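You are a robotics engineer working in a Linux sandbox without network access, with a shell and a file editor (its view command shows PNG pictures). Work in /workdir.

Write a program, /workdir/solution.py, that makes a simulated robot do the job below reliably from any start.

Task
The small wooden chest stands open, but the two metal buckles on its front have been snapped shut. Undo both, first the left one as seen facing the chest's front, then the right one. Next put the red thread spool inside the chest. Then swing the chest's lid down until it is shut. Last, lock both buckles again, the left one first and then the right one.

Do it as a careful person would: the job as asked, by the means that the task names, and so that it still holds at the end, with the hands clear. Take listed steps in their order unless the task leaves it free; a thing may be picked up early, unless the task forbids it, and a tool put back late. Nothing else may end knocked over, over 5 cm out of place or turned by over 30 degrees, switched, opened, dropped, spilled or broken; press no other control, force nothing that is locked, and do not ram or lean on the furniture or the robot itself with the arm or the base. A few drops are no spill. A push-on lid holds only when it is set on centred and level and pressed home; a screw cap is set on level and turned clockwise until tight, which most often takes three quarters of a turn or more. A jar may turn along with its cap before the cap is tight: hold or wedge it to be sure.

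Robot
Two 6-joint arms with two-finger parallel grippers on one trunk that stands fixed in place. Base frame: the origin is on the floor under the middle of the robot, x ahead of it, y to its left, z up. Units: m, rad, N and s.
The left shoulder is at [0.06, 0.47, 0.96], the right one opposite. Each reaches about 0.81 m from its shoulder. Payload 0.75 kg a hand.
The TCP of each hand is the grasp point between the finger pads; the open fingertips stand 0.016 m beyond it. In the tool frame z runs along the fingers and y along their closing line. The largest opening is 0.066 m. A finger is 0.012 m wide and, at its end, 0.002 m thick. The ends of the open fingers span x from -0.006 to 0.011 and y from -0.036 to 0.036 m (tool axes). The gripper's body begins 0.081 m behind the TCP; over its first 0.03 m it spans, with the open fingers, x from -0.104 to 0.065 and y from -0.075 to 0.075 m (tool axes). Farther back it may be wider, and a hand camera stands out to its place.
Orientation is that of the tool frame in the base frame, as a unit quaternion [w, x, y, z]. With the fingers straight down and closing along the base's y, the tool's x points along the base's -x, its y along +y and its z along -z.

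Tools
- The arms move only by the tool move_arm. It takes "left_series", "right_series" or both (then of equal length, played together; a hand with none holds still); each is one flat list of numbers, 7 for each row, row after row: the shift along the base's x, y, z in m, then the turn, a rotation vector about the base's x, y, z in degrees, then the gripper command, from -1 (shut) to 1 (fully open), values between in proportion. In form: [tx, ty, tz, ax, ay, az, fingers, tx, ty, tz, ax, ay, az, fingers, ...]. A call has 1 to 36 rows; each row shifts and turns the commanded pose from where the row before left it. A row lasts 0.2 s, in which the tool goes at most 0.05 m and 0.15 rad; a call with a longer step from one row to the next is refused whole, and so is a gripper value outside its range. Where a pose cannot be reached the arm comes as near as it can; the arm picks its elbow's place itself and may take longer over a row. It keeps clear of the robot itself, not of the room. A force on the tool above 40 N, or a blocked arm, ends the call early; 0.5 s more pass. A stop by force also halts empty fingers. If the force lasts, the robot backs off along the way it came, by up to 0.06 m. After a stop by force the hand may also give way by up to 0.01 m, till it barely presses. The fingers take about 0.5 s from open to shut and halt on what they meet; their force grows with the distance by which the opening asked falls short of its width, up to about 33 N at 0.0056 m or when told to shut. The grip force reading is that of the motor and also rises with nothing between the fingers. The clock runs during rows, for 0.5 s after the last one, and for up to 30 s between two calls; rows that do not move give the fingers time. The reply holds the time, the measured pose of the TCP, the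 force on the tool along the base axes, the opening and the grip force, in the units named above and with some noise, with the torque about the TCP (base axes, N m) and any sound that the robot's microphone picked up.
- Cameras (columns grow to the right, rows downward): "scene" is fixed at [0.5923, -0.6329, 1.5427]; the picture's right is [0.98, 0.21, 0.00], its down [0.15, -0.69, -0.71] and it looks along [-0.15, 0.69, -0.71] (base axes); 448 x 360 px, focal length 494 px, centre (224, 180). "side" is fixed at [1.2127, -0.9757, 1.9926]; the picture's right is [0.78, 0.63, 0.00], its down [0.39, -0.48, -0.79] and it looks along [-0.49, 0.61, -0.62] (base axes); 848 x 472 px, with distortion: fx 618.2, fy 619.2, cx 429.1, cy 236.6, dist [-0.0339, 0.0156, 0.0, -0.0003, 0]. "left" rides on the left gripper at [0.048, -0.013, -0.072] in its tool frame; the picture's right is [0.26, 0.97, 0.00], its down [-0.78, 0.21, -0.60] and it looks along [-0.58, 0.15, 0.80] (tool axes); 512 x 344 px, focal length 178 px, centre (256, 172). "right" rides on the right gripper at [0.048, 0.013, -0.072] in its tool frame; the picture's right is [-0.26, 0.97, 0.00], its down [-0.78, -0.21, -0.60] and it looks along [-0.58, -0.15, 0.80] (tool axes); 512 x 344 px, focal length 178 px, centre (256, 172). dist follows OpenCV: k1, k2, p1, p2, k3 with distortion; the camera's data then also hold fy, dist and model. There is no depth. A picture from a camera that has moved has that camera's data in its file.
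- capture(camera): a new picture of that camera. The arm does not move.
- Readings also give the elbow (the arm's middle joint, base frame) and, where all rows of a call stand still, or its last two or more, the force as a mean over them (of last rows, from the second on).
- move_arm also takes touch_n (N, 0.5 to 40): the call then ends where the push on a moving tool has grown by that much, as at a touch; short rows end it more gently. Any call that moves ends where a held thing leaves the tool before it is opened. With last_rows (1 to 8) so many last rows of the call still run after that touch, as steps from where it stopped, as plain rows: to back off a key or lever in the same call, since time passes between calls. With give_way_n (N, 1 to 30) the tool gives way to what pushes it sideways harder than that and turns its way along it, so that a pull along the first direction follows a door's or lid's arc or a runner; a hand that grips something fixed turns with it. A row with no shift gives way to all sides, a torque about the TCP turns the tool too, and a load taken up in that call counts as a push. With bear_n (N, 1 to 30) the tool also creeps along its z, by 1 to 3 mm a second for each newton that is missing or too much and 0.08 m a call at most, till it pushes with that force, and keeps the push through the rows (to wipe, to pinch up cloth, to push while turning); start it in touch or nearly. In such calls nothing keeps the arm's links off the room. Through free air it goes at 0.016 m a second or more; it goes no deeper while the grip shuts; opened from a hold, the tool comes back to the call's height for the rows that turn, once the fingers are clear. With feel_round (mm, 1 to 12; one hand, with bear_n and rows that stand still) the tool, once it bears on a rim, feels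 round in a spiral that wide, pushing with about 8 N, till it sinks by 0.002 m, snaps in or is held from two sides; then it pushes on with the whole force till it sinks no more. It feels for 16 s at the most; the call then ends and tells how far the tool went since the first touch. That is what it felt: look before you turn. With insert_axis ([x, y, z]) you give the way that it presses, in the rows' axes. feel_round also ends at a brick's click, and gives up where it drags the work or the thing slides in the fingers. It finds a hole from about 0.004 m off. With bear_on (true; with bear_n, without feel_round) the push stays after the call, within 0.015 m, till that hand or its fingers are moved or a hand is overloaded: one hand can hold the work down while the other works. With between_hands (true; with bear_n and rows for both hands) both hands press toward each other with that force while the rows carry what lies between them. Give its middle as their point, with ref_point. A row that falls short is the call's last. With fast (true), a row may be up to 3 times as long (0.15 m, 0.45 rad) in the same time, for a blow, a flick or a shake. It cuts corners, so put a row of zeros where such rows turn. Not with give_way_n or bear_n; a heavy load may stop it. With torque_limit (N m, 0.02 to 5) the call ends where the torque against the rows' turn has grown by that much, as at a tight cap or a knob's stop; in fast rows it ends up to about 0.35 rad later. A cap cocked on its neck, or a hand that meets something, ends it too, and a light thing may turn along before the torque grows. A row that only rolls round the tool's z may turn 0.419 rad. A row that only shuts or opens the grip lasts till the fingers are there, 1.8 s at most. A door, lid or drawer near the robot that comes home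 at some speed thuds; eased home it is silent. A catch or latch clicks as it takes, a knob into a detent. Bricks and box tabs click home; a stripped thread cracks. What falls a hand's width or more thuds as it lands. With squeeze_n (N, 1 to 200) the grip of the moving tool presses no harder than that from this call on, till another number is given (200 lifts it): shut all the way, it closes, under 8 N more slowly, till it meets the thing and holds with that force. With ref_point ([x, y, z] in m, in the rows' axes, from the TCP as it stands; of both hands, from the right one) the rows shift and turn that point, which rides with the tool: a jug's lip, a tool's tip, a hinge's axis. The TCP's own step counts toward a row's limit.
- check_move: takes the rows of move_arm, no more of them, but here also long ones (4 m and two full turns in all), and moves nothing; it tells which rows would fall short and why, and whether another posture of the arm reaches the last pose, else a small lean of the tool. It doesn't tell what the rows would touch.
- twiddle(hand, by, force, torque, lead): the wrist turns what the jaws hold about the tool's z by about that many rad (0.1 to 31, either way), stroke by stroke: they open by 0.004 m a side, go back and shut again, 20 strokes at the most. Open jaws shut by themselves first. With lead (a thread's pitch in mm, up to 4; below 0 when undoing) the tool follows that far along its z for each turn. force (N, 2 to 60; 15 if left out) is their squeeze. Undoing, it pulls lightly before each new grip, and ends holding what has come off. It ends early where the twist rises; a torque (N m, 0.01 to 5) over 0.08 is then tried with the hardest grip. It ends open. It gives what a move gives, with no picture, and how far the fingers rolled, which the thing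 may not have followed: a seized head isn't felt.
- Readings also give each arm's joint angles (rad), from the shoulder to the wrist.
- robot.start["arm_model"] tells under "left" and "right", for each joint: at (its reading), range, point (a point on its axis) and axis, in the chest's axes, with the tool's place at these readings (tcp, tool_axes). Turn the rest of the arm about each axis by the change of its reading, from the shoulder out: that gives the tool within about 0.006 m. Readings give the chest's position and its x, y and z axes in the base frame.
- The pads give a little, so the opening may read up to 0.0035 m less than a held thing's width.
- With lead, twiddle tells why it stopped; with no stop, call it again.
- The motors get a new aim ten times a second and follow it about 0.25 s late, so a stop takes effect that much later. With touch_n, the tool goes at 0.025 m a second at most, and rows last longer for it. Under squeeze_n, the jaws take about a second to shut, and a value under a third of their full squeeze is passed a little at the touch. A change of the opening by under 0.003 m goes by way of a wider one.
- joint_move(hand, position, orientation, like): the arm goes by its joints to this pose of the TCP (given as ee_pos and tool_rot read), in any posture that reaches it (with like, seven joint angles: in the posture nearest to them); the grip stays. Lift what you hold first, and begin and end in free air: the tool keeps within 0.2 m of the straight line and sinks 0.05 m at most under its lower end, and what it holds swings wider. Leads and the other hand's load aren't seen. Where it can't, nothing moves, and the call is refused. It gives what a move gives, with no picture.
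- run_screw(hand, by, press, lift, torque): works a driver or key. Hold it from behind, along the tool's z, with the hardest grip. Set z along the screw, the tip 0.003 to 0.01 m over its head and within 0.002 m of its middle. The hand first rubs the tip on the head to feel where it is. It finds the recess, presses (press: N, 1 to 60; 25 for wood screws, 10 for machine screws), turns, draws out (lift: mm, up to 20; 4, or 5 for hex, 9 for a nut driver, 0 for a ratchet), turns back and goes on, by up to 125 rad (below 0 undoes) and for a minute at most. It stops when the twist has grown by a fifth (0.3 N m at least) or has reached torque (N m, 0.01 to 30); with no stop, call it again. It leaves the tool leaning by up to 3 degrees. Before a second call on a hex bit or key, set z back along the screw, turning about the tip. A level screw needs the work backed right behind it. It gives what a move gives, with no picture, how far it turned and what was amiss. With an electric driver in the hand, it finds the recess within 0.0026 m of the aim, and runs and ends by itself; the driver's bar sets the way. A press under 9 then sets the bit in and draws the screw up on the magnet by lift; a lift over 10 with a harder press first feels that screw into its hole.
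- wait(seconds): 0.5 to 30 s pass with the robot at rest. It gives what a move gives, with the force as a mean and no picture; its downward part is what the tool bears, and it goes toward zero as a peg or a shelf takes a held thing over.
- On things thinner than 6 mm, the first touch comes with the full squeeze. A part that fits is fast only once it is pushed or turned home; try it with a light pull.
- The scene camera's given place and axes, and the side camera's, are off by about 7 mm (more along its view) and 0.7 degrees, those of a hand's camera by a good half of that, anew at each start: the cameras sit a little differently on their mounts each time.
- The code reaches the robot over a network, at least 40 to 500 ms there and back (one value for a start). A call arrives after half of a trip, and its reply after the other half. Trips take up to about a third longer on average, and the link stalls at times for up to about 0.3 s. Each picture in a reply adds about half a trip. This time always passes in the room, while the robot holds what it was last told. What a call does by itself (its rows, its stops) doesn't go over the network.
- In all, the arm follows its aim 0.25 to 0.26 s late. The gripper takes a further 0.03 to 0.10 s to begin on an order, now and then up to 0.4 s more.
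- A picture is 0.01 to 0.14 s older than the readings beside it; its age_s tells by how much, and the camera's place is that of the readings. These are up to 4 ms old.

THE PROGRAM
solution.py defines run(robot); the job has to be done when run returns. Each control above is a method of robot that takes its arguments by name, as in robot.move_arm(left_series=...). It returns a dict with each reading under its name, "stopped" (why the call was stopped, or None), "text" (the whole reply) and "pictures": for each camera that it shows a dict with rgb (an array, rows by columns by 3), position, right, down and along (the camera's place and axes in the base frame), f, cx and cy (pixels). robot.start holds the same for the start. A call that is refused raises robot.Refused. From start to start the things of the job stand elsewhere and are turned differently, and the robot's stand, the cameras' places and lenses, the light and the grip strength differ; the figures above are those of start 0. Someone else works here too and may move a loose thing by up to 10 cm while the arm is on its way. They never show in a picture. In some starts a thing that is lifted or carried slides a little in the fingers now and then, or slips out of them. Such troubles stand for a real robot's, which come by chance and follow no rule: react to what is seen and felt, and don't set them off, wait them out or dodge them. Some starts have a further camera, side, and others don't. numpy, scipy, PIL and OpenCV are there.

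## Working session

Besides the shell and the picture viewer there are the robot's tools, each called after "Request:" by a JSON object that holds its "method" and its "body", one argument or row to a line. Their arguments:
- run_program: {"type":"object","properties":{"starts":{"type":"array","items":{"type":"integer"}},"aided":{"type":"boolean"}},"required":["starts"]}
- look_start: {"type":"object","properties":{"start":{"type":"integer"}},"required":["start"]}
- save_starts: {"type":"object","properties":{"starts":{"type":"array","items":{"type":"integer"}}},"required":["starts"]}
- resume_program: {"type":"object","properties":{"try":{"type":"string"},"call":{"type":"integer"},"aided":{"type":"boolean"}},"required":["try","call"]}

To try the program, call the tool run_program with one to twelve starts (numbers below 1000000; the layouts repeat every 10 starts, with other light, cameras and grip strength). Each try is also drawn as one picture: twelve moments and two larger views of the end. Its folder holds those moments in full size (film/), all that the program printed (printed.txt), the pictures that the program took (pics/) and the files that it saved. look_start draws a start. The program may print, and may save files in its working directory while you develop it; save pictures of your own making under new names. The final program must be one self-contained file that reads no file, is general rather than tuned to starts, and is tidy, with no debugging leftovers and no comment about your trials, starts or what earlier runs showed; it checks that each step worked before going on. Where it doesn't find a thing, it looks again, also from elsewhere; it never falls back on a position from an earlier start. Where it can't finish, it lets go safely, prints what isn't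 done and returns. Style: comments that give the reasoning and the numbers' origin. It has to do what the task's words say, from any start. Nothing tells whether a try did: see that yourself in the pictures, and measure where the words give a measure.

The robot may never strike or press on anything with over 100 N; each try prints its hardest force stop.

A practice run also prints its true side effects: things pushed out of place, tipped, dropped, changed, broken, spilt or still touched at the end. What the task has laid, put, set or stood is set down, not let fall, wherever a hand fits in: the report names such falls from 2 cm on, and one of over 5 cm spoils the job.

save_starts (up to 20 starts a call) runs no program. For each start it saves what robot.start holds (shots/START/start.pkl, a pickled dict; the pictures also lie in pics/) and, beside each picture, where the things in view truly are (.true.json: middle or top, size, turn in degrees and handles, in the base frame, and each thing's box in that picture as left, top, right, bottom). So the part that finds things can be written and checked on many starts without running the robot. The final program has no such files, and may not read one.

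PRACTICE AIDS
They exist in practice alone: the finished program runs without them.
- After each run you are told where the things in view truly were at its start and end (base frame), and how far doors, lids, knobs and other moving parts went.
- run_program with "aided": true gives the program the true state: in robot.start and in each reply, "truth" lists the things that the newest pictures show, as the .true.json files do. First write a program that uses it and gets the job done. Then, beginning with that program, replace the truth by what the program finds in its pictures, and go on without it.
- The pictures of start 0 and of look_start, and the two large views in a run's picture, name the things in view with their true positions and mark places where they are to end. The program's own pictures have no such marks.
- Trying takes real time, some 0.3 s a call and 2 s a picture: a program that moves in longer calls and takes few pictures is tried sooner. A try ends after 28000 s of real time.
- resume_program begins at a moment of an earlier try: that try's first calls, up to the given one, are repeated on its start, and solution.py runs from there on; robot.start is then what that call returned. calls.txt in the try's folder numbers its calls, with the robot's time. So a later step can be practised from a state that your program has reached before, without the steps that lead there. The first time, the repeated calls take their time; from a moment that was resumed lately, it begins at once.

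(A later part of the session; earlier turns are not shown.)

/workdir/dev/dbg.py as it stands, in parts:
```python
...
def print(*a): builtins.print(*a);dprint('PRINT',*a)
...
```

View /workdir/start0/pics/000_side.png

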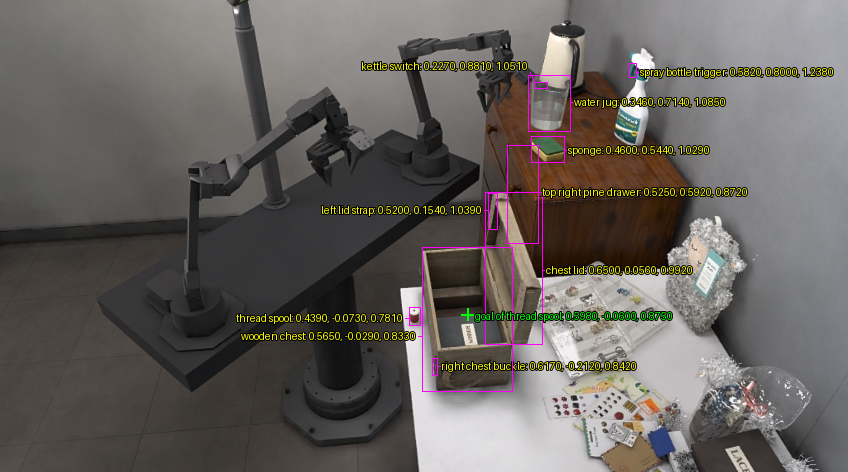

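```bash
cd /workdir/runs && python3 - <<'E'
import glob,os,re
for d in sorted(glob.glob('026_*')):
    pics=sorted(os.listdir(d+'/pics'))
    L=[l.split() for l in open(d+'/calls.txt')]
    s=''.join({'move_arm':'m','capture':'c','joint_move':'J'}.get(l[3],'?') for l in L)
    print(d[-3:],s)
print(sorted(os.listdir('026_start102/pics'))[:200])
E
```

```text
100 JcJcmcmcmcmcmmmmmmcmcmcmmmmmcmcmmcmcmcmcmmmmmmcmcmcmmmmmcmcmmcmmcmmmmmcmmmmmcmccJcJmcmmmmccmcmmmmmmmmmmmmmmmmmmJmccmcmcmcmcmmmmmmcmmmmmmcmcmcmmmmmcmcmmcmcmcmcmmmmmcmmmmmmcmcmcmmmmmcmcmmmJ
101 JcJcmcmcmcmcmmmmmmcmcmcmmmmmcmcmmcmcmcmcmmmmmmcmcmcmmmmmcmcmmcmmcmmmmcmmmmmcmccJcJmcmmmmccmcmmmmmmmmmmmmmmmmmmmJmccmcmcmcmcmmmmmmmcmmmmmmcmcmcmmmmmcmcmmcmcmcmcmmmmmmmcmmmmmmcmcmcmmmmmcmcmmmJ
102 JcJcmcmcmcmcmmmmmmcmcmcmmmmmcmcmmcmcmcmcmmmmmmmJcmcmcmmmmmmcmcmcmmmmmcmcmmccmmcmmmmcmmmmmcmccJcJmcmmmmccmcmmmmmmmmmmmmmmmmmmmmJmccmcmcmcmcmmmmmmmcmmmmmmJcmcmcmmmmmcmmmmmmcmcmcmmmmmcmcmmcmcmcmcmmmmmcmmmmmmcmcmcmmmmmcmcmmmJ
103 JcJcmcmcmcmcmmmmmmcmcmcmmmmmcmcmmcmcmcmcmmmmmmcmcmcmmmmmcmcmmccmmcmmmcmmmmmcmmmmmcmccJcJmcmmmmccmcmmmmmmmmmmmmmmmmmmmJmccmcmcmcmcmmmmmmmcmmmmmmmmJcmcmcmmmmmmcmcmcmmmmmcmcmmcmcmcmcmmmmmcmmmmmmcmcmcmmmmmcmcmmmJ
104 JcJcmcmcmcmcmmmmmmcmcmcmmmmmcmcmmcmcmcmcmmmmmmcmcmcmmmmmcmcmmcmmcmmmmcmmmmmcmccJcJmcmmmmccmcmmmmmmmmmmmmmmmmmmJmccmcmcmcmcmmmmmcmmmmmmcmcmcmmmmmcmcmmcmcmcmcmmmmmcmmmmmmcmcmcmmmmmcmcmmmJ
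105 JcJcmcmcmcmcmmmmmmcmcmcmmmmmcmcmmcmcmcmcmmmmmmcmcmcmmmmmcmcmmcmmcmmmmcmmmmmcmccJcJmcmmmmmccmmccmcmmmmmmmmmmmmmmmmmmmmJmccmcmcmcmcmmmmmcmmmmmmcmcmcmmmmmcmcmmcmcmcmcmmmmmmcmmmmmmcmcmcmmmmmcmcmmmJ
106 JcJcmcmcmcmcmmmmmmcmcmcmmmmmcmcmmcmcmcmcmmmmmmcmcmcmmmmmcmcmmcmmcmmmmcmmmmmcmccJcJmcmmmmccmcmmmmmmmmmmmmmmmmmmJmccmcmcmcmcmmmmmcmmmmmmcmcmcmmmmmcmcmmcmcmcmcmmmmmcmmmmmmcmcmcmmmmmcmcmmmJ
107 JcJcmcmcmcmcmmmmmmcmcmcmmmmmcmcmmcmcmcmcmmmmmmcmcmcmmmmmcmcmmcmmcmmmmcmmmmmcmccJcJmcmmmmccmcmmmmmmmmmmmmmmmmmmmJmccmcmcmcmcmmmmmmcmmmmmmcmcmcmmmmmcmcmmcmcmcmcmmmmmcmmmmmmmcmcmcmmmmmmcmcmmmJ
108 JcJcmcmcmcmcmmmmmmcmcmcmmmmmcmcmmcmcmcmcmmmmmmcmcmcmmmmmcmcmmcmmcmmmmmcmmmmmcmccJcJmcmmmmmccmcmmmmmmmmmmmmmmmmmmmJmccmcmcmcmcmmmmmmcmmmmmmmcmcmcmmmmmcmcmmcmcmcmcmmmmmcmmmmmmcmcmcmmmmmcmcmmmJ
109 JcJcmcmcmcmcmmmmmmcmcmcmmmmmcmcmcmmmmmcmcmmcmcmcmcmmmmmmcmcmcmmmmmcmcmmcmmcmmmmcmmmmmcmccJcJmcmmmmccmcmmmmmmmmmmmmmmmmmmJmccmcmcmcmcmmmmmcmmmmmmcmcmcmmmmmcmcmmcmcmcmcmmmmmcmmmmmmcmcmcmmmmmcmcmmmJ
110 JcJcmcmcmcmcmmmmmmcmcmcmmmmmcmcmmcmcmcmcmmmmmmcmcmcmmmmmcmcmmcmmcmmmmcmmmmmcmccJcJmcmmmmccmcmmmmmmmmmmmmmmmmmmmmJmccmcmcmcmcmmmmmcmmmmmmcmcmcmmmmmcmcmmcmcmcmcmmmmmcmmmmmmcmcmcmmmmmcmcmmmJ
111 JcJcmcmcmcmcmmmmmmcmcmcmmmmmcmcmmcmcmcmcmmmmmmcmcmcmmmmmcmcmmcmmcmmmmcmmmmmcmccJcJmcmmmmccmcmmmmmmmmmmmmmmmmmmJmccmcmcmcmcmmmmmcmmmmmmcmcmcmmmmmcmcmmcmcmcmcmmmmmcmmmmmmmJcmcmcmmmmmcmmmmmmcmcmcmmmmmcmcmmmJ
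['000_left.json', '000_left.png', '000_right.json', '000_right.png', '000_scene.json', '000_scene.png', '000_side.json', '000_side.png', '002_scene.json', '002_scene.png', '005_right.json', '005_right.png', '007_right.json', '007_right.png', '010_right.json', '010_right.png', '012_right.json', '012_right.png', '015_right.json', '015_right.png', '024_right.json', '024_right.png', '026_right.json', '026_right.png', '028_right.json', '028_right.png', '035_right.json', '035_right.png', '038_right.json', '038_right.png', '042_right.json', '042_right.png', '044_right.json', '044_right.png', '046_right.json', '046_right.png', '049_right.json', '049_right.png', '059_right.json', '059_right.png', '062_right.json', '062_right.png', '064_right.json', '064_right.png', '072_right.json', '072_right.png', '075_right.json', '075_right.png', '077_right.json', '077_right.png', '085_right.json', '085_right.png', '087_right.json', '087_right.png', '091_right.json', '091_right.png', '092_scene.json', '092_scene.png', '095_right.json', '095_right.png', '102_right.json', '102_right.png', '109_right.json', '109_right.png', '112_right.json', '112_right.png', '113_scene.json', '113_scene.png', '115_left.json', '115_left.png', '119_left.json', '119_left.png', '125_right.json', '125_right.png', '126_scene.json', '126_scene.png', '128_right.json', '128_right.png', '156_right.json', '156_right.png', '157_scene.json', '157_scene.png', '159_right.json', '159_right.png', '161_right.json', '161_right.png', '163_right.json', '163_right.png', '166_right.json', '166_right.png', '174_right.json', '174_right.png', '183_right.json', '183_right.png', '185_right.json', '185_right.png', '187_right.json', '187_right.png', '194_right.json', '194_right.png', '202_right.json', '202_right.png', '204_right.json', '204_right.png',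 '206_right.json', '206_right.png', '213_right.json', '213_right.png', '215_right.json', '215_right.png', '218_right.json', '218_right.png', '220_right.json', '220_right.png', '222_right.json', '222_right.png', '225_right.json', '225_right.png', '231_right.json', '231_right.png', '239_right.json', '239_right.png', '241_right.json', '241_right.png', '243_right.json', '243_right.png', '249_right.json', '249_right.png', '251_right.json', '251_right.png']
```

View /workdir/runs/026_start102/film/06_128s.png

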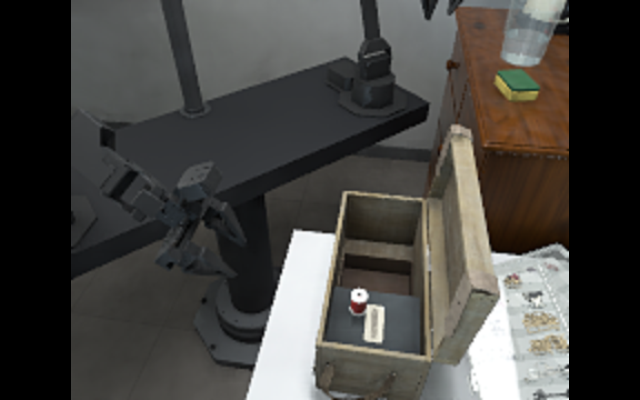

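```bash
cd /workdir && cp solution.py dev/final_026.py && python3 - <<'E'
import glob,re
for n in (102,103,111,109):
    L=[l.split() for l in open(f'runs/026_start{n}/calls.txt')]
    s=''.join({'move_arm':'m','capture':'c','joint_move':'J'}.get(l[3],'?') for l in L)
    for m in re.finditer('cm{6,}Jcmc',s):
        j=m.start()+m.group().index('J')+1
        print(n,'J at call',j,[ (l[0],l[1],l[3][0]) for l in L[j-9:j]])
E
cat > solution.py <<'E'
def run(robot):
    print(robot.start.get("stopped"))
    print(robot.start.get("right_finger_gap"), robot.start.get("right_wrist_force"))
    print(str(robot.start.get("text"))[:300])
E
```

```text
102 J at call 48 [('40', '61.8', 'c'), ('41', '63.5', 'm'), ('42', '64.3', 'm'), ('43', '66.9', 'm'), ('44', '68.1', 'm'), ('45', '69.1', 'm'), ('46', '69.9', 'm'), ('47', '71.0', 'm'), ('48', '71.8', 'j')]
102 J at call 153 [('145', '229.0', 'm'), ('146', '229.1', 'c'), ('147', '231.3', 'm'), ('148', '232.1', 'm'), ('149', '234.5', 'm'), ('150', '235.7', 'm'), ('151', '236.7', 'm'), ('152', '238.9', 'm'), ('153', '239.7', 'j')]
103 J at call 146 [('138', '218.4', 'm'), ('139', '219.1', 'm'), ('140', '220.1', 'm'), ('141', '222.6', 'm'), ('142', '224.8', 'm'), ('143', '226.0', 'm'), ('144', '227.1', 'm'), ('145', '228.7', 'm'), ('146', '229.5', 'j')]
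111 J at call 170 [('162', '267.7', 'c'), ('163', '269.7', 'm'), ('164', '270.6', 'm'), ('165', '273.2', 'm'), ('166', '275.6', 'm'), ('167', '276.9', 'm'), ('168', '277.8', 'm'), ('169', '279.5', 'm'), ('170', '280.4', 'j')]
```

Request:
{"method": "resume_program", "body": {
  "try": "026_start102",
  "call": 44
}}

```text
start 102: the program ran to its end; ended at 68 s after 0 calls; force stops 0; side effects: chest right buckle is still touched; chest right buckle does not stay where it was left; picture: runs/027_start102/film.png
truly, at the start (base frame, m): left chest buckle middle [0.415, 0.063, 0.842], turned to 170.0 degrees (shut 170.0, open 0.0); right chest buckle middle [0.651, -0.172, 0.842], turned to 170.0 degrees (shut 170.0, open 0.0); thread spool middle [0.519, -0.078, 0.781], turned -67.0 degrees; wooden chest middle [0.598, 0.012, 0.833], turned -45.0 degrees; chest lid middle [0.683, 0.096, 0.992], turned to 95.0 degrees (shut 0.0, open 95.0); left lid strap middle [0.552, 0.194, 1.039], turned to 88.0 degrees (shut 0.0, open -100.0); left chest handle middle [0.424, 0.149, 0.845], turned to -0.2 degrees (shut -50.0, open 78.0)
truly, at the end (base frame, m): left chest buckle middle [0.417, 0.065, 0.81], turned to 0.6 degrees (shut 170.0, open 0.0); right chest buckle middle [0.642, -0.181, 0.831], turned to 106.2 degrees (shut 170.0, open 0.0); thread spool middle [0.519, -0.078, 0.781], turned -67.0 degrees; wooden chest middle [0.598, 0.011, 0.833], turned -45.0 degrees; chest lid middle [0.683, 0.096, 0.992], turned to 95.0 degrees (shut 0.0, open 95.0); right chest handle middle [0.726, -0.152, 0.829], turned to -50.0 degrees (shut -50.0, open 78.0); notions box middle [0.675, -0.064, 0.845], turned -45.0 degrees; notions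 box lid middle [0.675, -0.064, 0.811], turned -45.0 degrees; notions box lid middle [0.675, -0.064, 0.863], turned -45.0 degrees; notions box middle [0.581, 0.03, 0.793], turned -45.0 degrees; sponge middle [0.46, 0.544, 1.029]; water jug middle [0.346, 0.714, 1.085], turned 155.0 degrees; charm organiser right clip middle [0.823, 0.033, 0.788], turned to -0.0 degrees (shut 0.0, open 100.0); right lid strap middle [0.792, -0.043, 1.04], turned to 88.9 degrees (shut 0.0, open -100.0); flower brad card middle [0.94, -0.022, 0.764], turned -45.0 degrees; filigree panel middle [0.769, 0.135, 0.785], turned -35.0 degrees
truly, parts that move: left chest buckle turns from 170 (shut) to 0 (open) degrees: 170 at the start, -0 to 170 on the way, 0.6 at the end; right chest buckle turns from 170 (shut) to 0 (open) degrees: 170 at the start, 106.2 to 170 on the way, 106.2 at the end; chest lid turns from 0 (shut) to 95 (open) degrees: 95 at the start, 95 to 95 on the way, 95 at the end; left lid strap turns from 0 (shut) to -100 (open) degrees: 88 at the start, 88 to 88.2 on the way, 88.2 at the end; left chest handle turns from -50 (shut) to 78 (open) degrees: -0.2 at the start, -0.4 to -0.2 on the way, -0.4 at the end; top right pine drawer slides from 0 (shut) to 300 (open) mm: 0 at the start, 0 to 0 on the way, 0 at the end; right chest handle turns from -50 (shut) to 78 (open) degrees: -50 at the start, -50 to -50 on the way, -50 at the end; right lid strap turns from 0 (shut) to -100 (open) degrees: 88 at the start, 88 to 88.9 on the way, 88.9 at the end
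None
0.0368 [10.2, 3.9, 3.8]
time_s: 67.8
left_ee_pos: [0.2815, 0.4499, 1.1662]
left_tool_rot: [-0.007, -0.002, 1.0, 0.003]
left_wrist_force: [0.7, 0.2, 0.8]
left_torque: [-0.03, -0.02, 0.02]
left_finger_gap: 0.0661
left_grasp_force: 0.1
left_joint angles: [0.094, -0.379, 0.0, 1.592, -0.005, 1.944, 0.094]
left_elbow: [0.005, 0.
```

Request:
{"method": "resume_program", "body": {
  "try": "026_start102",
  "call": 149
}}

```text
start 102: the program ran to its end; ended at 235 s after 0 calls; force stops 0; side effects: chest left buckle is still touched; picture: runs/028_start102/film.png
truly, at the start (base frame, m): left chest buckle middle [0.415, 0.063, 0.842], turned to 170.0 degrees (shut 170.0, open 0.0); right chest buckle middle [0.651, -0.172, 0.842], turned to 170.0 degrees (shut 170.0, open 0.0); thread spool middle [0.519, -0.078, 0.781], turned -67.0 degrees; wooden chest middle [0.598, 0.012, 0.833], turned -45.0 degrees; chest lid middle [0.683, 0.096, 0.992], turned to 95.0 degrees (shut 0.0, open 95.0); left lid strap middle [0.552, 0.194, 1.039], turned to 88.0 degrees (shut 0.0, open -100.0); left chest handle middle [0.424, 0.149, 0.845], turned to -0.2 degrees (shut -50.0, open 78.0)
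truly, at the end (base frame, m): left chest buckle middle [0.42, 0.069, 0.81], turned to 2.7 degrees (shut 170.0, open 0.0); thread spool middle [0.641, -0.069, 0.893], turned -78.0 degrees; wooden chest middle [0.602, 0.013, 0.833], turned -46.0 degrees; chest lid middle [0.602, 0.013, 0.932], turned to -0.0 degrees (shut 0.0, open 95.0); left lid strap middle [0.421, 0.07, 0.861], turned to 0.6 degrees (shut 0.0, open -100.0); left chest handle middle [0.43, 0.154, 0.844], turned to -1.7 degrees (shut -50.0, open 78.0); notions box middle [0.584, 0.032, 0.793], turned -46.0 degrees; sponge middle [0.46, 0.544, 1.029]; water jug middle [0.346, 0.714, 1.085], turned 155.0 degrees; charm organiser left clip middle [0.692, 0.124, 0.801], turned to -0.0 degrees (shut 0.0, open 100.0); oval bead middle [0.682, 0.163, 0.791], turned -35.0 degrees; notions box lid middle [0.677, -0.063, 0.863], turned -46.0 degrees; tile bead middle [0.697, 0.177, 0.795], turned -66.0 degrees; oval bead middle [0.693, 0.201, 0.796], turned -85.0 degrees; wooden typewriter shape middle [0.722, 0.15, 0.791], turned -23.0 degrees; filigree panel middle [0.726, 0.154, 0.787], turned -30.0 degrees
truly, parts that move: left chest buckle turns from 170 (shut) to 0 (open) degrees: 170 at the start, 0.6 to 170 on the way, 2.7 at the end; right chest buckle turns from 170 (shut) to 0 (open) degrees: 170 at the start, -0 to 170 on the way, 0.8 at the end; chest lid turns from 0 (shut) to 95 (open) degrees: 95 at the start, -0 to 95 on the way, -0 at the end; left lid strap turns from 0 (shut) to -100 (open) degrees: 88 at the start, -22.5 to 89 on the way, 0.6 at the end; left chest handle turns from -50 (shut) to 78 (open) degrees: -0.2 at the start, -1.7 to -0.2 on the way, -1.7 at the end; right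 chest handle turns from -50 (shut) to 78 (open) degrees: -50 at the start, -50 to -50 on the way, -50 at the end; charm organiser right clip turns from 0 (shut) to 100 (open) degrees: -0 at the start, -0 to -0 on the way, -0 at the end; right lid strap turns from 0 (shut) to -100 (open) degrees: 88.9 at the start, -40.4 to 89.1 on the way, -4.7 at the end
None
0.0371 [0.7, 1.0, 2.3]
time_s: 234.7
left_ee_pos: [0.2824, 0.4496, 1.1653]
left_tool_rot: [-0.007, 0.001, 1.0, 0.002]
left_wrist_force: [2.5, 0.1, 1.1]
left_mean force: [3.41, -0.53, 0.77]
left_torque: [-0.01, -0.05, -0.03]
left_finger_gap: 0.0661
left_grasp_force: 0.2
left_joint angles: [0.093, -0.377, 0.0, 1.592, -0.002
```

Request:
{"method": "resume_program", "body": {
  "try": "026_start103",
  "call": 142
}}

```text
start 103: the program ran to its end; ended at 225 s after 0 calls; force stops 0; side effects: chest left buckle is still touched; chest left buckle does not stay where it was left; picture: runs/029_start103/film.png
truly, at the start (base frame, m): left chest buckle middle [0.347, 0.129, 0.842], turned to 170.0 degrees (shut 170.0, open 0.0); right chest buckle middle [0.588, -0.101, 0.842], turned to 170.0 degrees (shut 170.0, open 0.0); thread spool middle [0.373, -0.012, 0.781], turned -82.0 degrees; wooden chest middle [0.532, 0.081, 0.833], turned -44.0 degrees; chest lid middle [0.615, 0.168, 0.992], turned to 95.0 degrees (shut 0.0, open 95.0); left lid strap middle [0.482, 0.263, 1.039], turned to 88.0 degrees (shut 0.0, open -100.0); left chest handle middle [0.355, 0.215, 0.845], turned to -0.2 degrees (shut -50.0, open 78.0)
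truly, at the end (base frame, m): left chest buckle middle [0.34, 0.118, 0.832], turned to 110.7 degrees (shut 170.0, open 0.0); right chest buckle middle [0.59, -0.101, 0.81], turned to 5.6 degrees (shut 170.0, open 0.0); thread spool middle [0.575, -0.002, 0.893], turned -65.0 degrees; wooden chest middle [0.533, 0.08, 0.833], turned -44.0 degrees; chest lid middle [0.534, 0.081, 0.932], turned to -0.0 degrees (shut 0.0, open 95.0); left lid strap middle [0.35, 0.13, 0.861], turned to 0.6 degrees (shut 0.0, open -100.0); left chest handle middle [0.355, 0.214, 0.844], turned to -1.7 degrees (shut -50.0, open 78.0); notions box middle [0.515, 0.098, 0.793], turned -44.0 degrees; sponge middle [0.389, 0.615, 1.029]; notions box middle [0.611, 0.007, 0.845], turned -44.0 degrees; notions box lid middle [0.611, 0.007, 0.863], turned -44.0 degrees; notions box lid middle [0.611, 0.007, 0.811], turned -44.0 degrees; flower bead middle [0.614, 0.258, 0.792], turned -35.0 degrees; small key charm middle [0.621, 0.251, 0.799], turned -51.0 degrees; tile bead middle [0.626, 0.248, 0.795], turned -66.0 degrees; right lid strap middle [0.589, -0.102, 0.861], turned to -3.8 degrees (shut 0.0, open -100.0)
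truly, parts that move: left chest buckle turns from 170 (shut) to 0 (open) degrees: 170 at the start, 2 to 170 on the way, 110.7 at the end; right chest buckle turns from 170 (shut) to 0 (open) degrees: 170 at the start, 5.6 to 170 on the way, 5.6 at the end; chest lid turns from 0 (shut) to 95 (open) degrees: 95 at the start, -0 to 95 on the way, -0 at the end; left lid strap turns from 0 (shut) to -100 (open) degrees: 88 at the start, -33.1 to 88.4 on the way, 0.6 at the end; left chest handle turns from -50 (shut) to 78 (open) degrees: -0.2 at the start, -1.7 to -0.2 on the way, -1.7 at the end; top right pine drawer slides from 0 (shut) to 300 (open) mm: 0 at the start, 0 to 0 on the way, 0 at the end; right chest handle turns from -50 (shut) to 78 (open) degrees: -50 at the start, -50 to -50 on the way, -50 at the end; right lid strap turns from 0 (shut) to -100 (open) degrees: 88 at the start, -34.3 to 88.4 on the way, -3.8 at the end
None
0.0379 [-0.2, -1.9, -8.2]
time_s: 224.9
left_ee_pos: [0.2815, 0.45, 1.1664]
left_tool_rot: [-0.007, 0.001, 1.0, 0.001]
left_wrist_force: [1.9, -0.7, 1.0]
left_torque: [-0.02, -0.02, -0.05]
left_finger_gap: 0.0659
left_grasp_force: 0.0
left_joint angles: [0.091, -0.379, 0.0, 1.59, 0.0, 1.944, 0.089]
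left_elbow: [0.0007, 0.474
```

Request:
{"method": "resume_program", "body": {
  "try": "026_start111",
  "call": 166
}}

```text
start 111: the program ran to its end; ended at 273 s after 0 calls; force stops 0; side effects: chest right buckle is still touched; chest right buckle does not stay where it was left; picture: runs/030_start111/film.png
truly, at the start (base frame, m): left chest buckle middle [0.417, 0.059, 0.842], turned to 170.0 degrees (shut 170.0, open 0.0); right chest buckle middle [0.652, -0.177, 0.842], turned to 170.0 degrees (shut 170.0, open 0.0); thread spool middle [0.537, -0.122, 0.781], turned -174.0 degrees; wooden chest middle [0.601, 0.007, 0.833], turned -45.0 degrees; chest lid middle [0.685, 0.091, 0.992], turned to 95.0 degrees (shut 0.0, open 95.0); sponge middle [0.495, 0.58, 1.029]; water jug middle [0.382, 0.75, 1.085], turned 155.0 degrees; left lid strap middle [0.555, 0.19, 1.039], turned to 88.0 degrees (shut 0.0, open -100.0); top right pine drawer middle [0.56, 0.628, 0.872], slid to 0.0 (shut 0.0, open 0.3)
truly, at the end (base frame, m): left chest buckle middle [0.418, 0.059, 0.842], turned to 170.0 degrees (shut 170.0, open 0.0); right chest buckle middle [0.644, -0.186, 0.828], turned to 96.0 degrees (shut 170.0, open 0.0); thread spool middle [0.64, -0.075, 0.893], turned 176.0 degrees; wooden chest middle [0.602, 0.007, 0.833], turned -45.0 degrees; chest lid middle [0.602, 0.008, 0.932], turned to -0.0 degrees (shut 0.0, open 95.0); right lid strap middle [0.655, -0.175, 0.861], turned to 0.6 degrees (shut 0.0, open -100.0); right chest handle middle [0.728, -0.156, 0.829], turned to -50.0 degrees (shut -50.0, open 78.0); notions box middle [0.678, -0.068, 0.845], turned -45.0 degrees; notions box lid middle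 [0.678, -0.068, 0.811], turned -45.0 degrees; notions box lid middle [0.678, -0.068, 0.863], turned -45.0 degrees; notions box middle [0.584, 0.025, 0.793], turned -45.0 degrees; sponge middle [0.495, 0.58, 1.029]; water jug middle [0.382, 0.75, 1.085], turned 155.0 degrees; left lid strap middle [0.42, 0.061, 0.861], turned to 0.5 degrees (shut 0.0, open -100.0); charm organiser right clip middle [0.859, 0.068, 0.788], turned to -0.0 degrees (shut 0.0, open 100.0); charm organiser left clip middle [0.728, 0.159, 0.801], turned to -0.0 degrees (shut 0.0, open 100.0)
truly, parts that move: left chest buckle turns from 170 (shut) to 0 (open) degrees: 170 at the start, 0.7 to 170 on the way, 170 at the end; right chest buckle turns from 170 (shut) to 0 (open) degrees: 170 at the start, 4 to 170 on the way, 96 at the end; chest lid turns from 0 (shut) to 95 (open) degrees: 95 at the start, -0 to 95 on the way, -0 at the end; left lid strap turns from 0 (shut) to -100 (open) degrees: 88 at the start, -42.9 to 88.5 on the way, 0.5 at the end; top right pine drawer slides from 0 (shut) to 300 (open) mm: 0 at the start, 0 to 0 on the way, 0 at the end; left chest handle turns from -50 (shut) to 78 (open) degrees: -0.2 at the start, -1.7 to -0.2 on the way, -1.7 at the end; right chest handle turns from -50 (shut) to 78 (open) degrees: -50 at the start, -50 to -50 on the way, -50 at the end; right lid strap turns from 0 (shut) to -100 (open) degrees: 88 at the start, -34.3 to 88.6 on the way, 0.6 at the end
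None
0.0374 [-1.3, -1.0, -7.3]
time_s: 273.0
left_ee_pos: [0.2815, 0.4499, 1.1667]
left_tool_rot: [-0.006, 0.001, 1.0, 0.001]
left_wrist_force: [0.6, 0.0, 0.8]
left_torque: [0.0, -0.03, 0.01]
left_finger_gap: 0.0656
left_grasp_force: 0.2
left_joint angles: [0.093, -0.379, 0.0, 1.59, 0.0, 1.944, 0.089]
left_elbow: [0.0063, 0.4711,
```

```bash
cd /workdir && cat > solution.py <<'E'
def run(robot):
    print("stopped" in robot.start, robot.start.get("stopped"))
    print([l for l in str(robot.start.get("text")).splitlines() if not l.startswith(("left_", "chest", "right_j", "right_e", "right_t"))])
E
grep -n "slip" dev/*.py dev/*.sh | head; grep -h -i -m3 "stop" runs/025_start77/printed.txt runs/025_start71/printed.txt | cut -c1-300; grep -h -i "left the\|slip\|leave" runs/025_start7[17]/printed.txt | cut -c1-300
```

```text
dev/bk.py:11:        if 'left the tool' in l: s+=' slip%s'%re.search(r'row (\d+)',l)[1]
dev/e11.py:86:sub(f,"BUCKLE_PITCH = {UNDONE: 48, LOCKED: 37}\n","BUCKLE_PITCH = {UNDONE: 48, LOCKED: 37}\nMOST_STROKES = 8        # two will do unless the wires slip\n")
dev/final_026.py:857:            print("The spool has slipped out of the fingers.")
dev/final_026.py:881:MOST_STROKES = 8        # two will do unless the wires slip
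dev/x3.py:6:    world.grip('right',0.045);world.grip('right',0);raise Failed('injected slip')
```

Request:
{"method": "resume_program", "body": {
  "try": "026_start111",
  "call": 166
}}

```text
start 111: the program ran to its end; ended at 273 s after 0 calls; force stops 0; side effects: chest right buckle is still touched; chest right buckle does not stay where it was left; picture: runs/031_start111/film.png
truly, at the start (base frame, m): left chest buckle middle [0.417, 0.059, 0.842], turned to 170.0 degrees (shut 170.0, open 0.0); right chest buckle middle [0.652, -0.177, 0.842], turned to 170.0 degrees (shut 170.0, open 0.0); thread spool middle [0.537, -0.122, 0.781], turned -174.0 degrees; wooden chest middle [0.601, 0.007, 0.833], turned -45.0 degrees; chest lid middle [0.685, 0.091, 0.992], turned to 95.0 degrees (shut 0.0, open 95.0); sponge middle [0.495, 0.58, 1.029]; water jug middle [0.382, 0.75, 1.085], turned 155.0 degrees; left lid strap middle [0.555, 0.19, 1.039], turned to 88.0 degrees (shut 0.0, open -100.0); top right pine drawer middle [0.56, 0.628, 0.872], slid to 0.0 (shut 0.0, open 0.3)
truly, at the end (base frame, m): left chest buckle middle [0.418, 0.059, 0.842], turned to 170.0 degrees (shut 170.0, open 0.0); right chest buckle middle [0.644, -0.186, 0.828], turned to 96.0 degrees (shut 170.0, open 0.0); wooden chest middle [0.602, 0.007, 0.833], turned -45.0 degrees; chest lid middle [0.602, 0.008, 0.932], turned to -0.0 degrees (shut 0.0, open 95.0); right lid strap middle [0.655, -0.175, 0.861], turned to 0.6 degrees (shut 0.0, open -100.0); right chest handle middle [0.728, -0.156, 0.829], turned to -50.0 degrees (shut -50.0, open 78.0); sponge middle [0.495, 0.58, 1.029]; water jug middle [0.382, 0.75, 1.085], turned 155.0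 degrees; left lid strap middle [0.42, 0.061, 0.861], turned to 0.5 degrees (shut 0.0, open -100.0); charm organiser right clip middle [0.859, 0.068, 0.788], turned to -0.0 degrees (shut 0.0, open 100.0); charm organiser left clip middle [0.728, 0.159, 0.801], turned to -0.0 degrees (shut 0.0, open 100.0); flower brad card middle [0.976, 0.014, 0.764], turned -45.0 degrees; left chest handle middle [0.428, 0.145, 0.844], turned to -1.8 degrees (shut -50.0, open 78.0); wooden typewriter shape middle [0.758, 0.185, 0.791], turned -23.0 degrees; filigree panel middle [0.804, 0.17, 0.785], turned -35.0 degrees; filigree panel middle [0.761, 0.19, 0.787], turned -30.0 degrees
truly, parts that move: left chest buckle turns from 170 (shut) to 0 (open) degrees: 170 at the start, 170 to 170 on the way, 170 at the end; right chest buckle turns from 170 (shut) to 0 (open) degrees: 170 at the start, 94.8 to 170 on the way, 96 at the end; chest lid turns from 0 (shut) to 95 (open) degrees: 95 at the start, -0 to 95 on the way, -0 at the end; left lid strap turns from 0 (shut) to -100 (open) degrees: 88 at the start, 0.5 to 88 on the way, 0.5 at the end; top right pine drawer slides from 0 (shut) to 300 (open) mm: 0 at the start, 0 to 0 on the way, 0 at the end; right lid strap turns from 0 (shut) to -100 (open) degrees: 0.6 at the start, 0.6 to 0.6 on the way, 0.6 at the end; right chest handle turns from -50 (shut) to 78 (open) degrees: -50 at the start, -50 to -50 on the way, -50 at the end; charm organiser right clip turns from 0 (shut) to 100 (open) degrees: -0 at the start, -0 to -0 on the way, -0 at the end
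True None
['time_s: 273.0', 'right_wrist_force: [-1.3, -1.0, -7.3]', 'right_finger_gap: 0.0374', 'right_grasp_force: 3.6', "right joints allow a turn about the tool's z of: [4.712, -1.222]"]
```

Request:
{"method": "resume_program", "body": {
  "try": "026_start102",
  "call": 149
}}

```text
start 102: the program ran to its end; ended at 235 s after 0 calls; force stops 0; side effects: chest left buckle is still touched; picture: runs/032_start102/film.png
truly, at the start (base frame, m): left chest buckle middle [0.415, 0.063, 0.842], turned to 170.0 degrees (shut 170.0, open 0.0); right chest buckle middle [0.651, -0.172, 0.842], turned to 170.0 degrees (shut 170.0, open 0.0); thread spool middle [0.519, -0.078, 0.781], turned -67.0 degrees; wooden chest middle [0.598, 0.012, 0.833], turned -45.0 degrees; chest lid middle [0.683, 0.096, 0.992], turned to 95.0 degrees (shut 0.0, open 95.0); left lid strap middle [0.552, 0.194, 1.039], turned to 88.0 degrees (shut 0.0, open -100.0); left chest handle middle [0.424, 0.149, 0.845], turned to -0.2 degrees (shut -50.0, open 78.0)
truly, at the end (base frame, m): left chest buckle middle [0.42, 0.069, 0.81], turned to 2.7 degrees (shut 170.0, open 0.0); right chest buckle middle [0.652, -0.17, 0.81], turned to 0.8 degrees (shut 170.0, open 0.0); wooden chest middle [0.602, 0.013, 0.833], turned -46.0 degrees; chest lid middle [0.602, 0.013, 0.932], turned to -0.0 degrees (shut 0.0, open 95.0); left lid strap middle [0.421, 0.07, 0.861], turned to 0.6 degrees (shut 0.0, open -100.0); left chest handle middle [0.43, 0.154, 0.844], turned to -1.7 degrees (shut -50.0, open 78.0); sponge middle [0.46, 0.544, 1.029]; water jug middle [0.346, 0.714, 1.085], turned 155.0 degrees; charm organiser left clip middle [0.692, 0.124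, 0.801], turned to -0.0 degrees (shut 0.0, open 100.0); oval bead middle [0.682, 0.163, 0.791], turned -35.0 degrees; tile bead middle [0.697, 0.177, 0.795], turned -66.0 degrees; oval bead middle [0.693, 0.201, 0.796], turned -85.0 degrees; wooden typewriter shape middle [0.722, 0.15, 0.791], turned -23.0 degrees; filigree panel middle [0.726, 0.154, 0.787], turned -30.0 degrees; flower bead middle [0.714, 0.201, 0.801], turned -34.0 degrees; right lid strap middle [0.649, -0.172, 0.861], turned to -4.7 degrees (shut 0.0, open -100.0)
truly, parts that move: left chest buckle turns from 170 (shut) to 0 (open) degrees: 170 at the start, 2.7 to 170 on the way, 2.7 at the end; right chest buckle turns from 170 (shut) to 0 (open) degrees: 170 at the start, 0.8 to 170 on the way, 0.8 at the end; chest lid turns from 0 (shut) to 95 (open) degrees: 95 at the start, -0 to 95 on the way, -0 at the end; left lid strap turns from 0 (shut) to -100 (open) degrees: 88 at the start, 0.6 to 88 on the way, 0.6 at the end; left chest handle turns from -50 (shut) to 78 (open) degrees: -0.2 at the start, -1.7 to -0.2 on the way, -1.7 at the end; charm organiser left clip turns from 0 (shut) to 100 (open) degrees: -0 at the start, -0 to -0 on the way, -0 at the end; right lid strap turns from 0 (shut) to -100 (open) degrees: -4.7 at the start, -4.7 to -4.7 on the way, -4.7 at the end
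True None
['time_s: 234.7', 'right_wrist_force: [0.7, 1.0, 2.3]', 'right_mean force: [0.54, 1.61, 2.89]', 'right_finger_gap: 0.0371', 'right_grasp_force: 3.1', "right joints allow a turn about the tool's z of: [1.047, -5.061]"]
```

```bash
cd /workdir && cp dev/final_026.py solution.py && md5sum solution.py runs/026_start100/solution.py
```

```text
bd4bb19d79cf8ecc6c9e030aa1e45dd4  solution.py
bd4bb19d79cf8ecc6c9e030aa1e45dd4  runs/026_start100/solution.py
```

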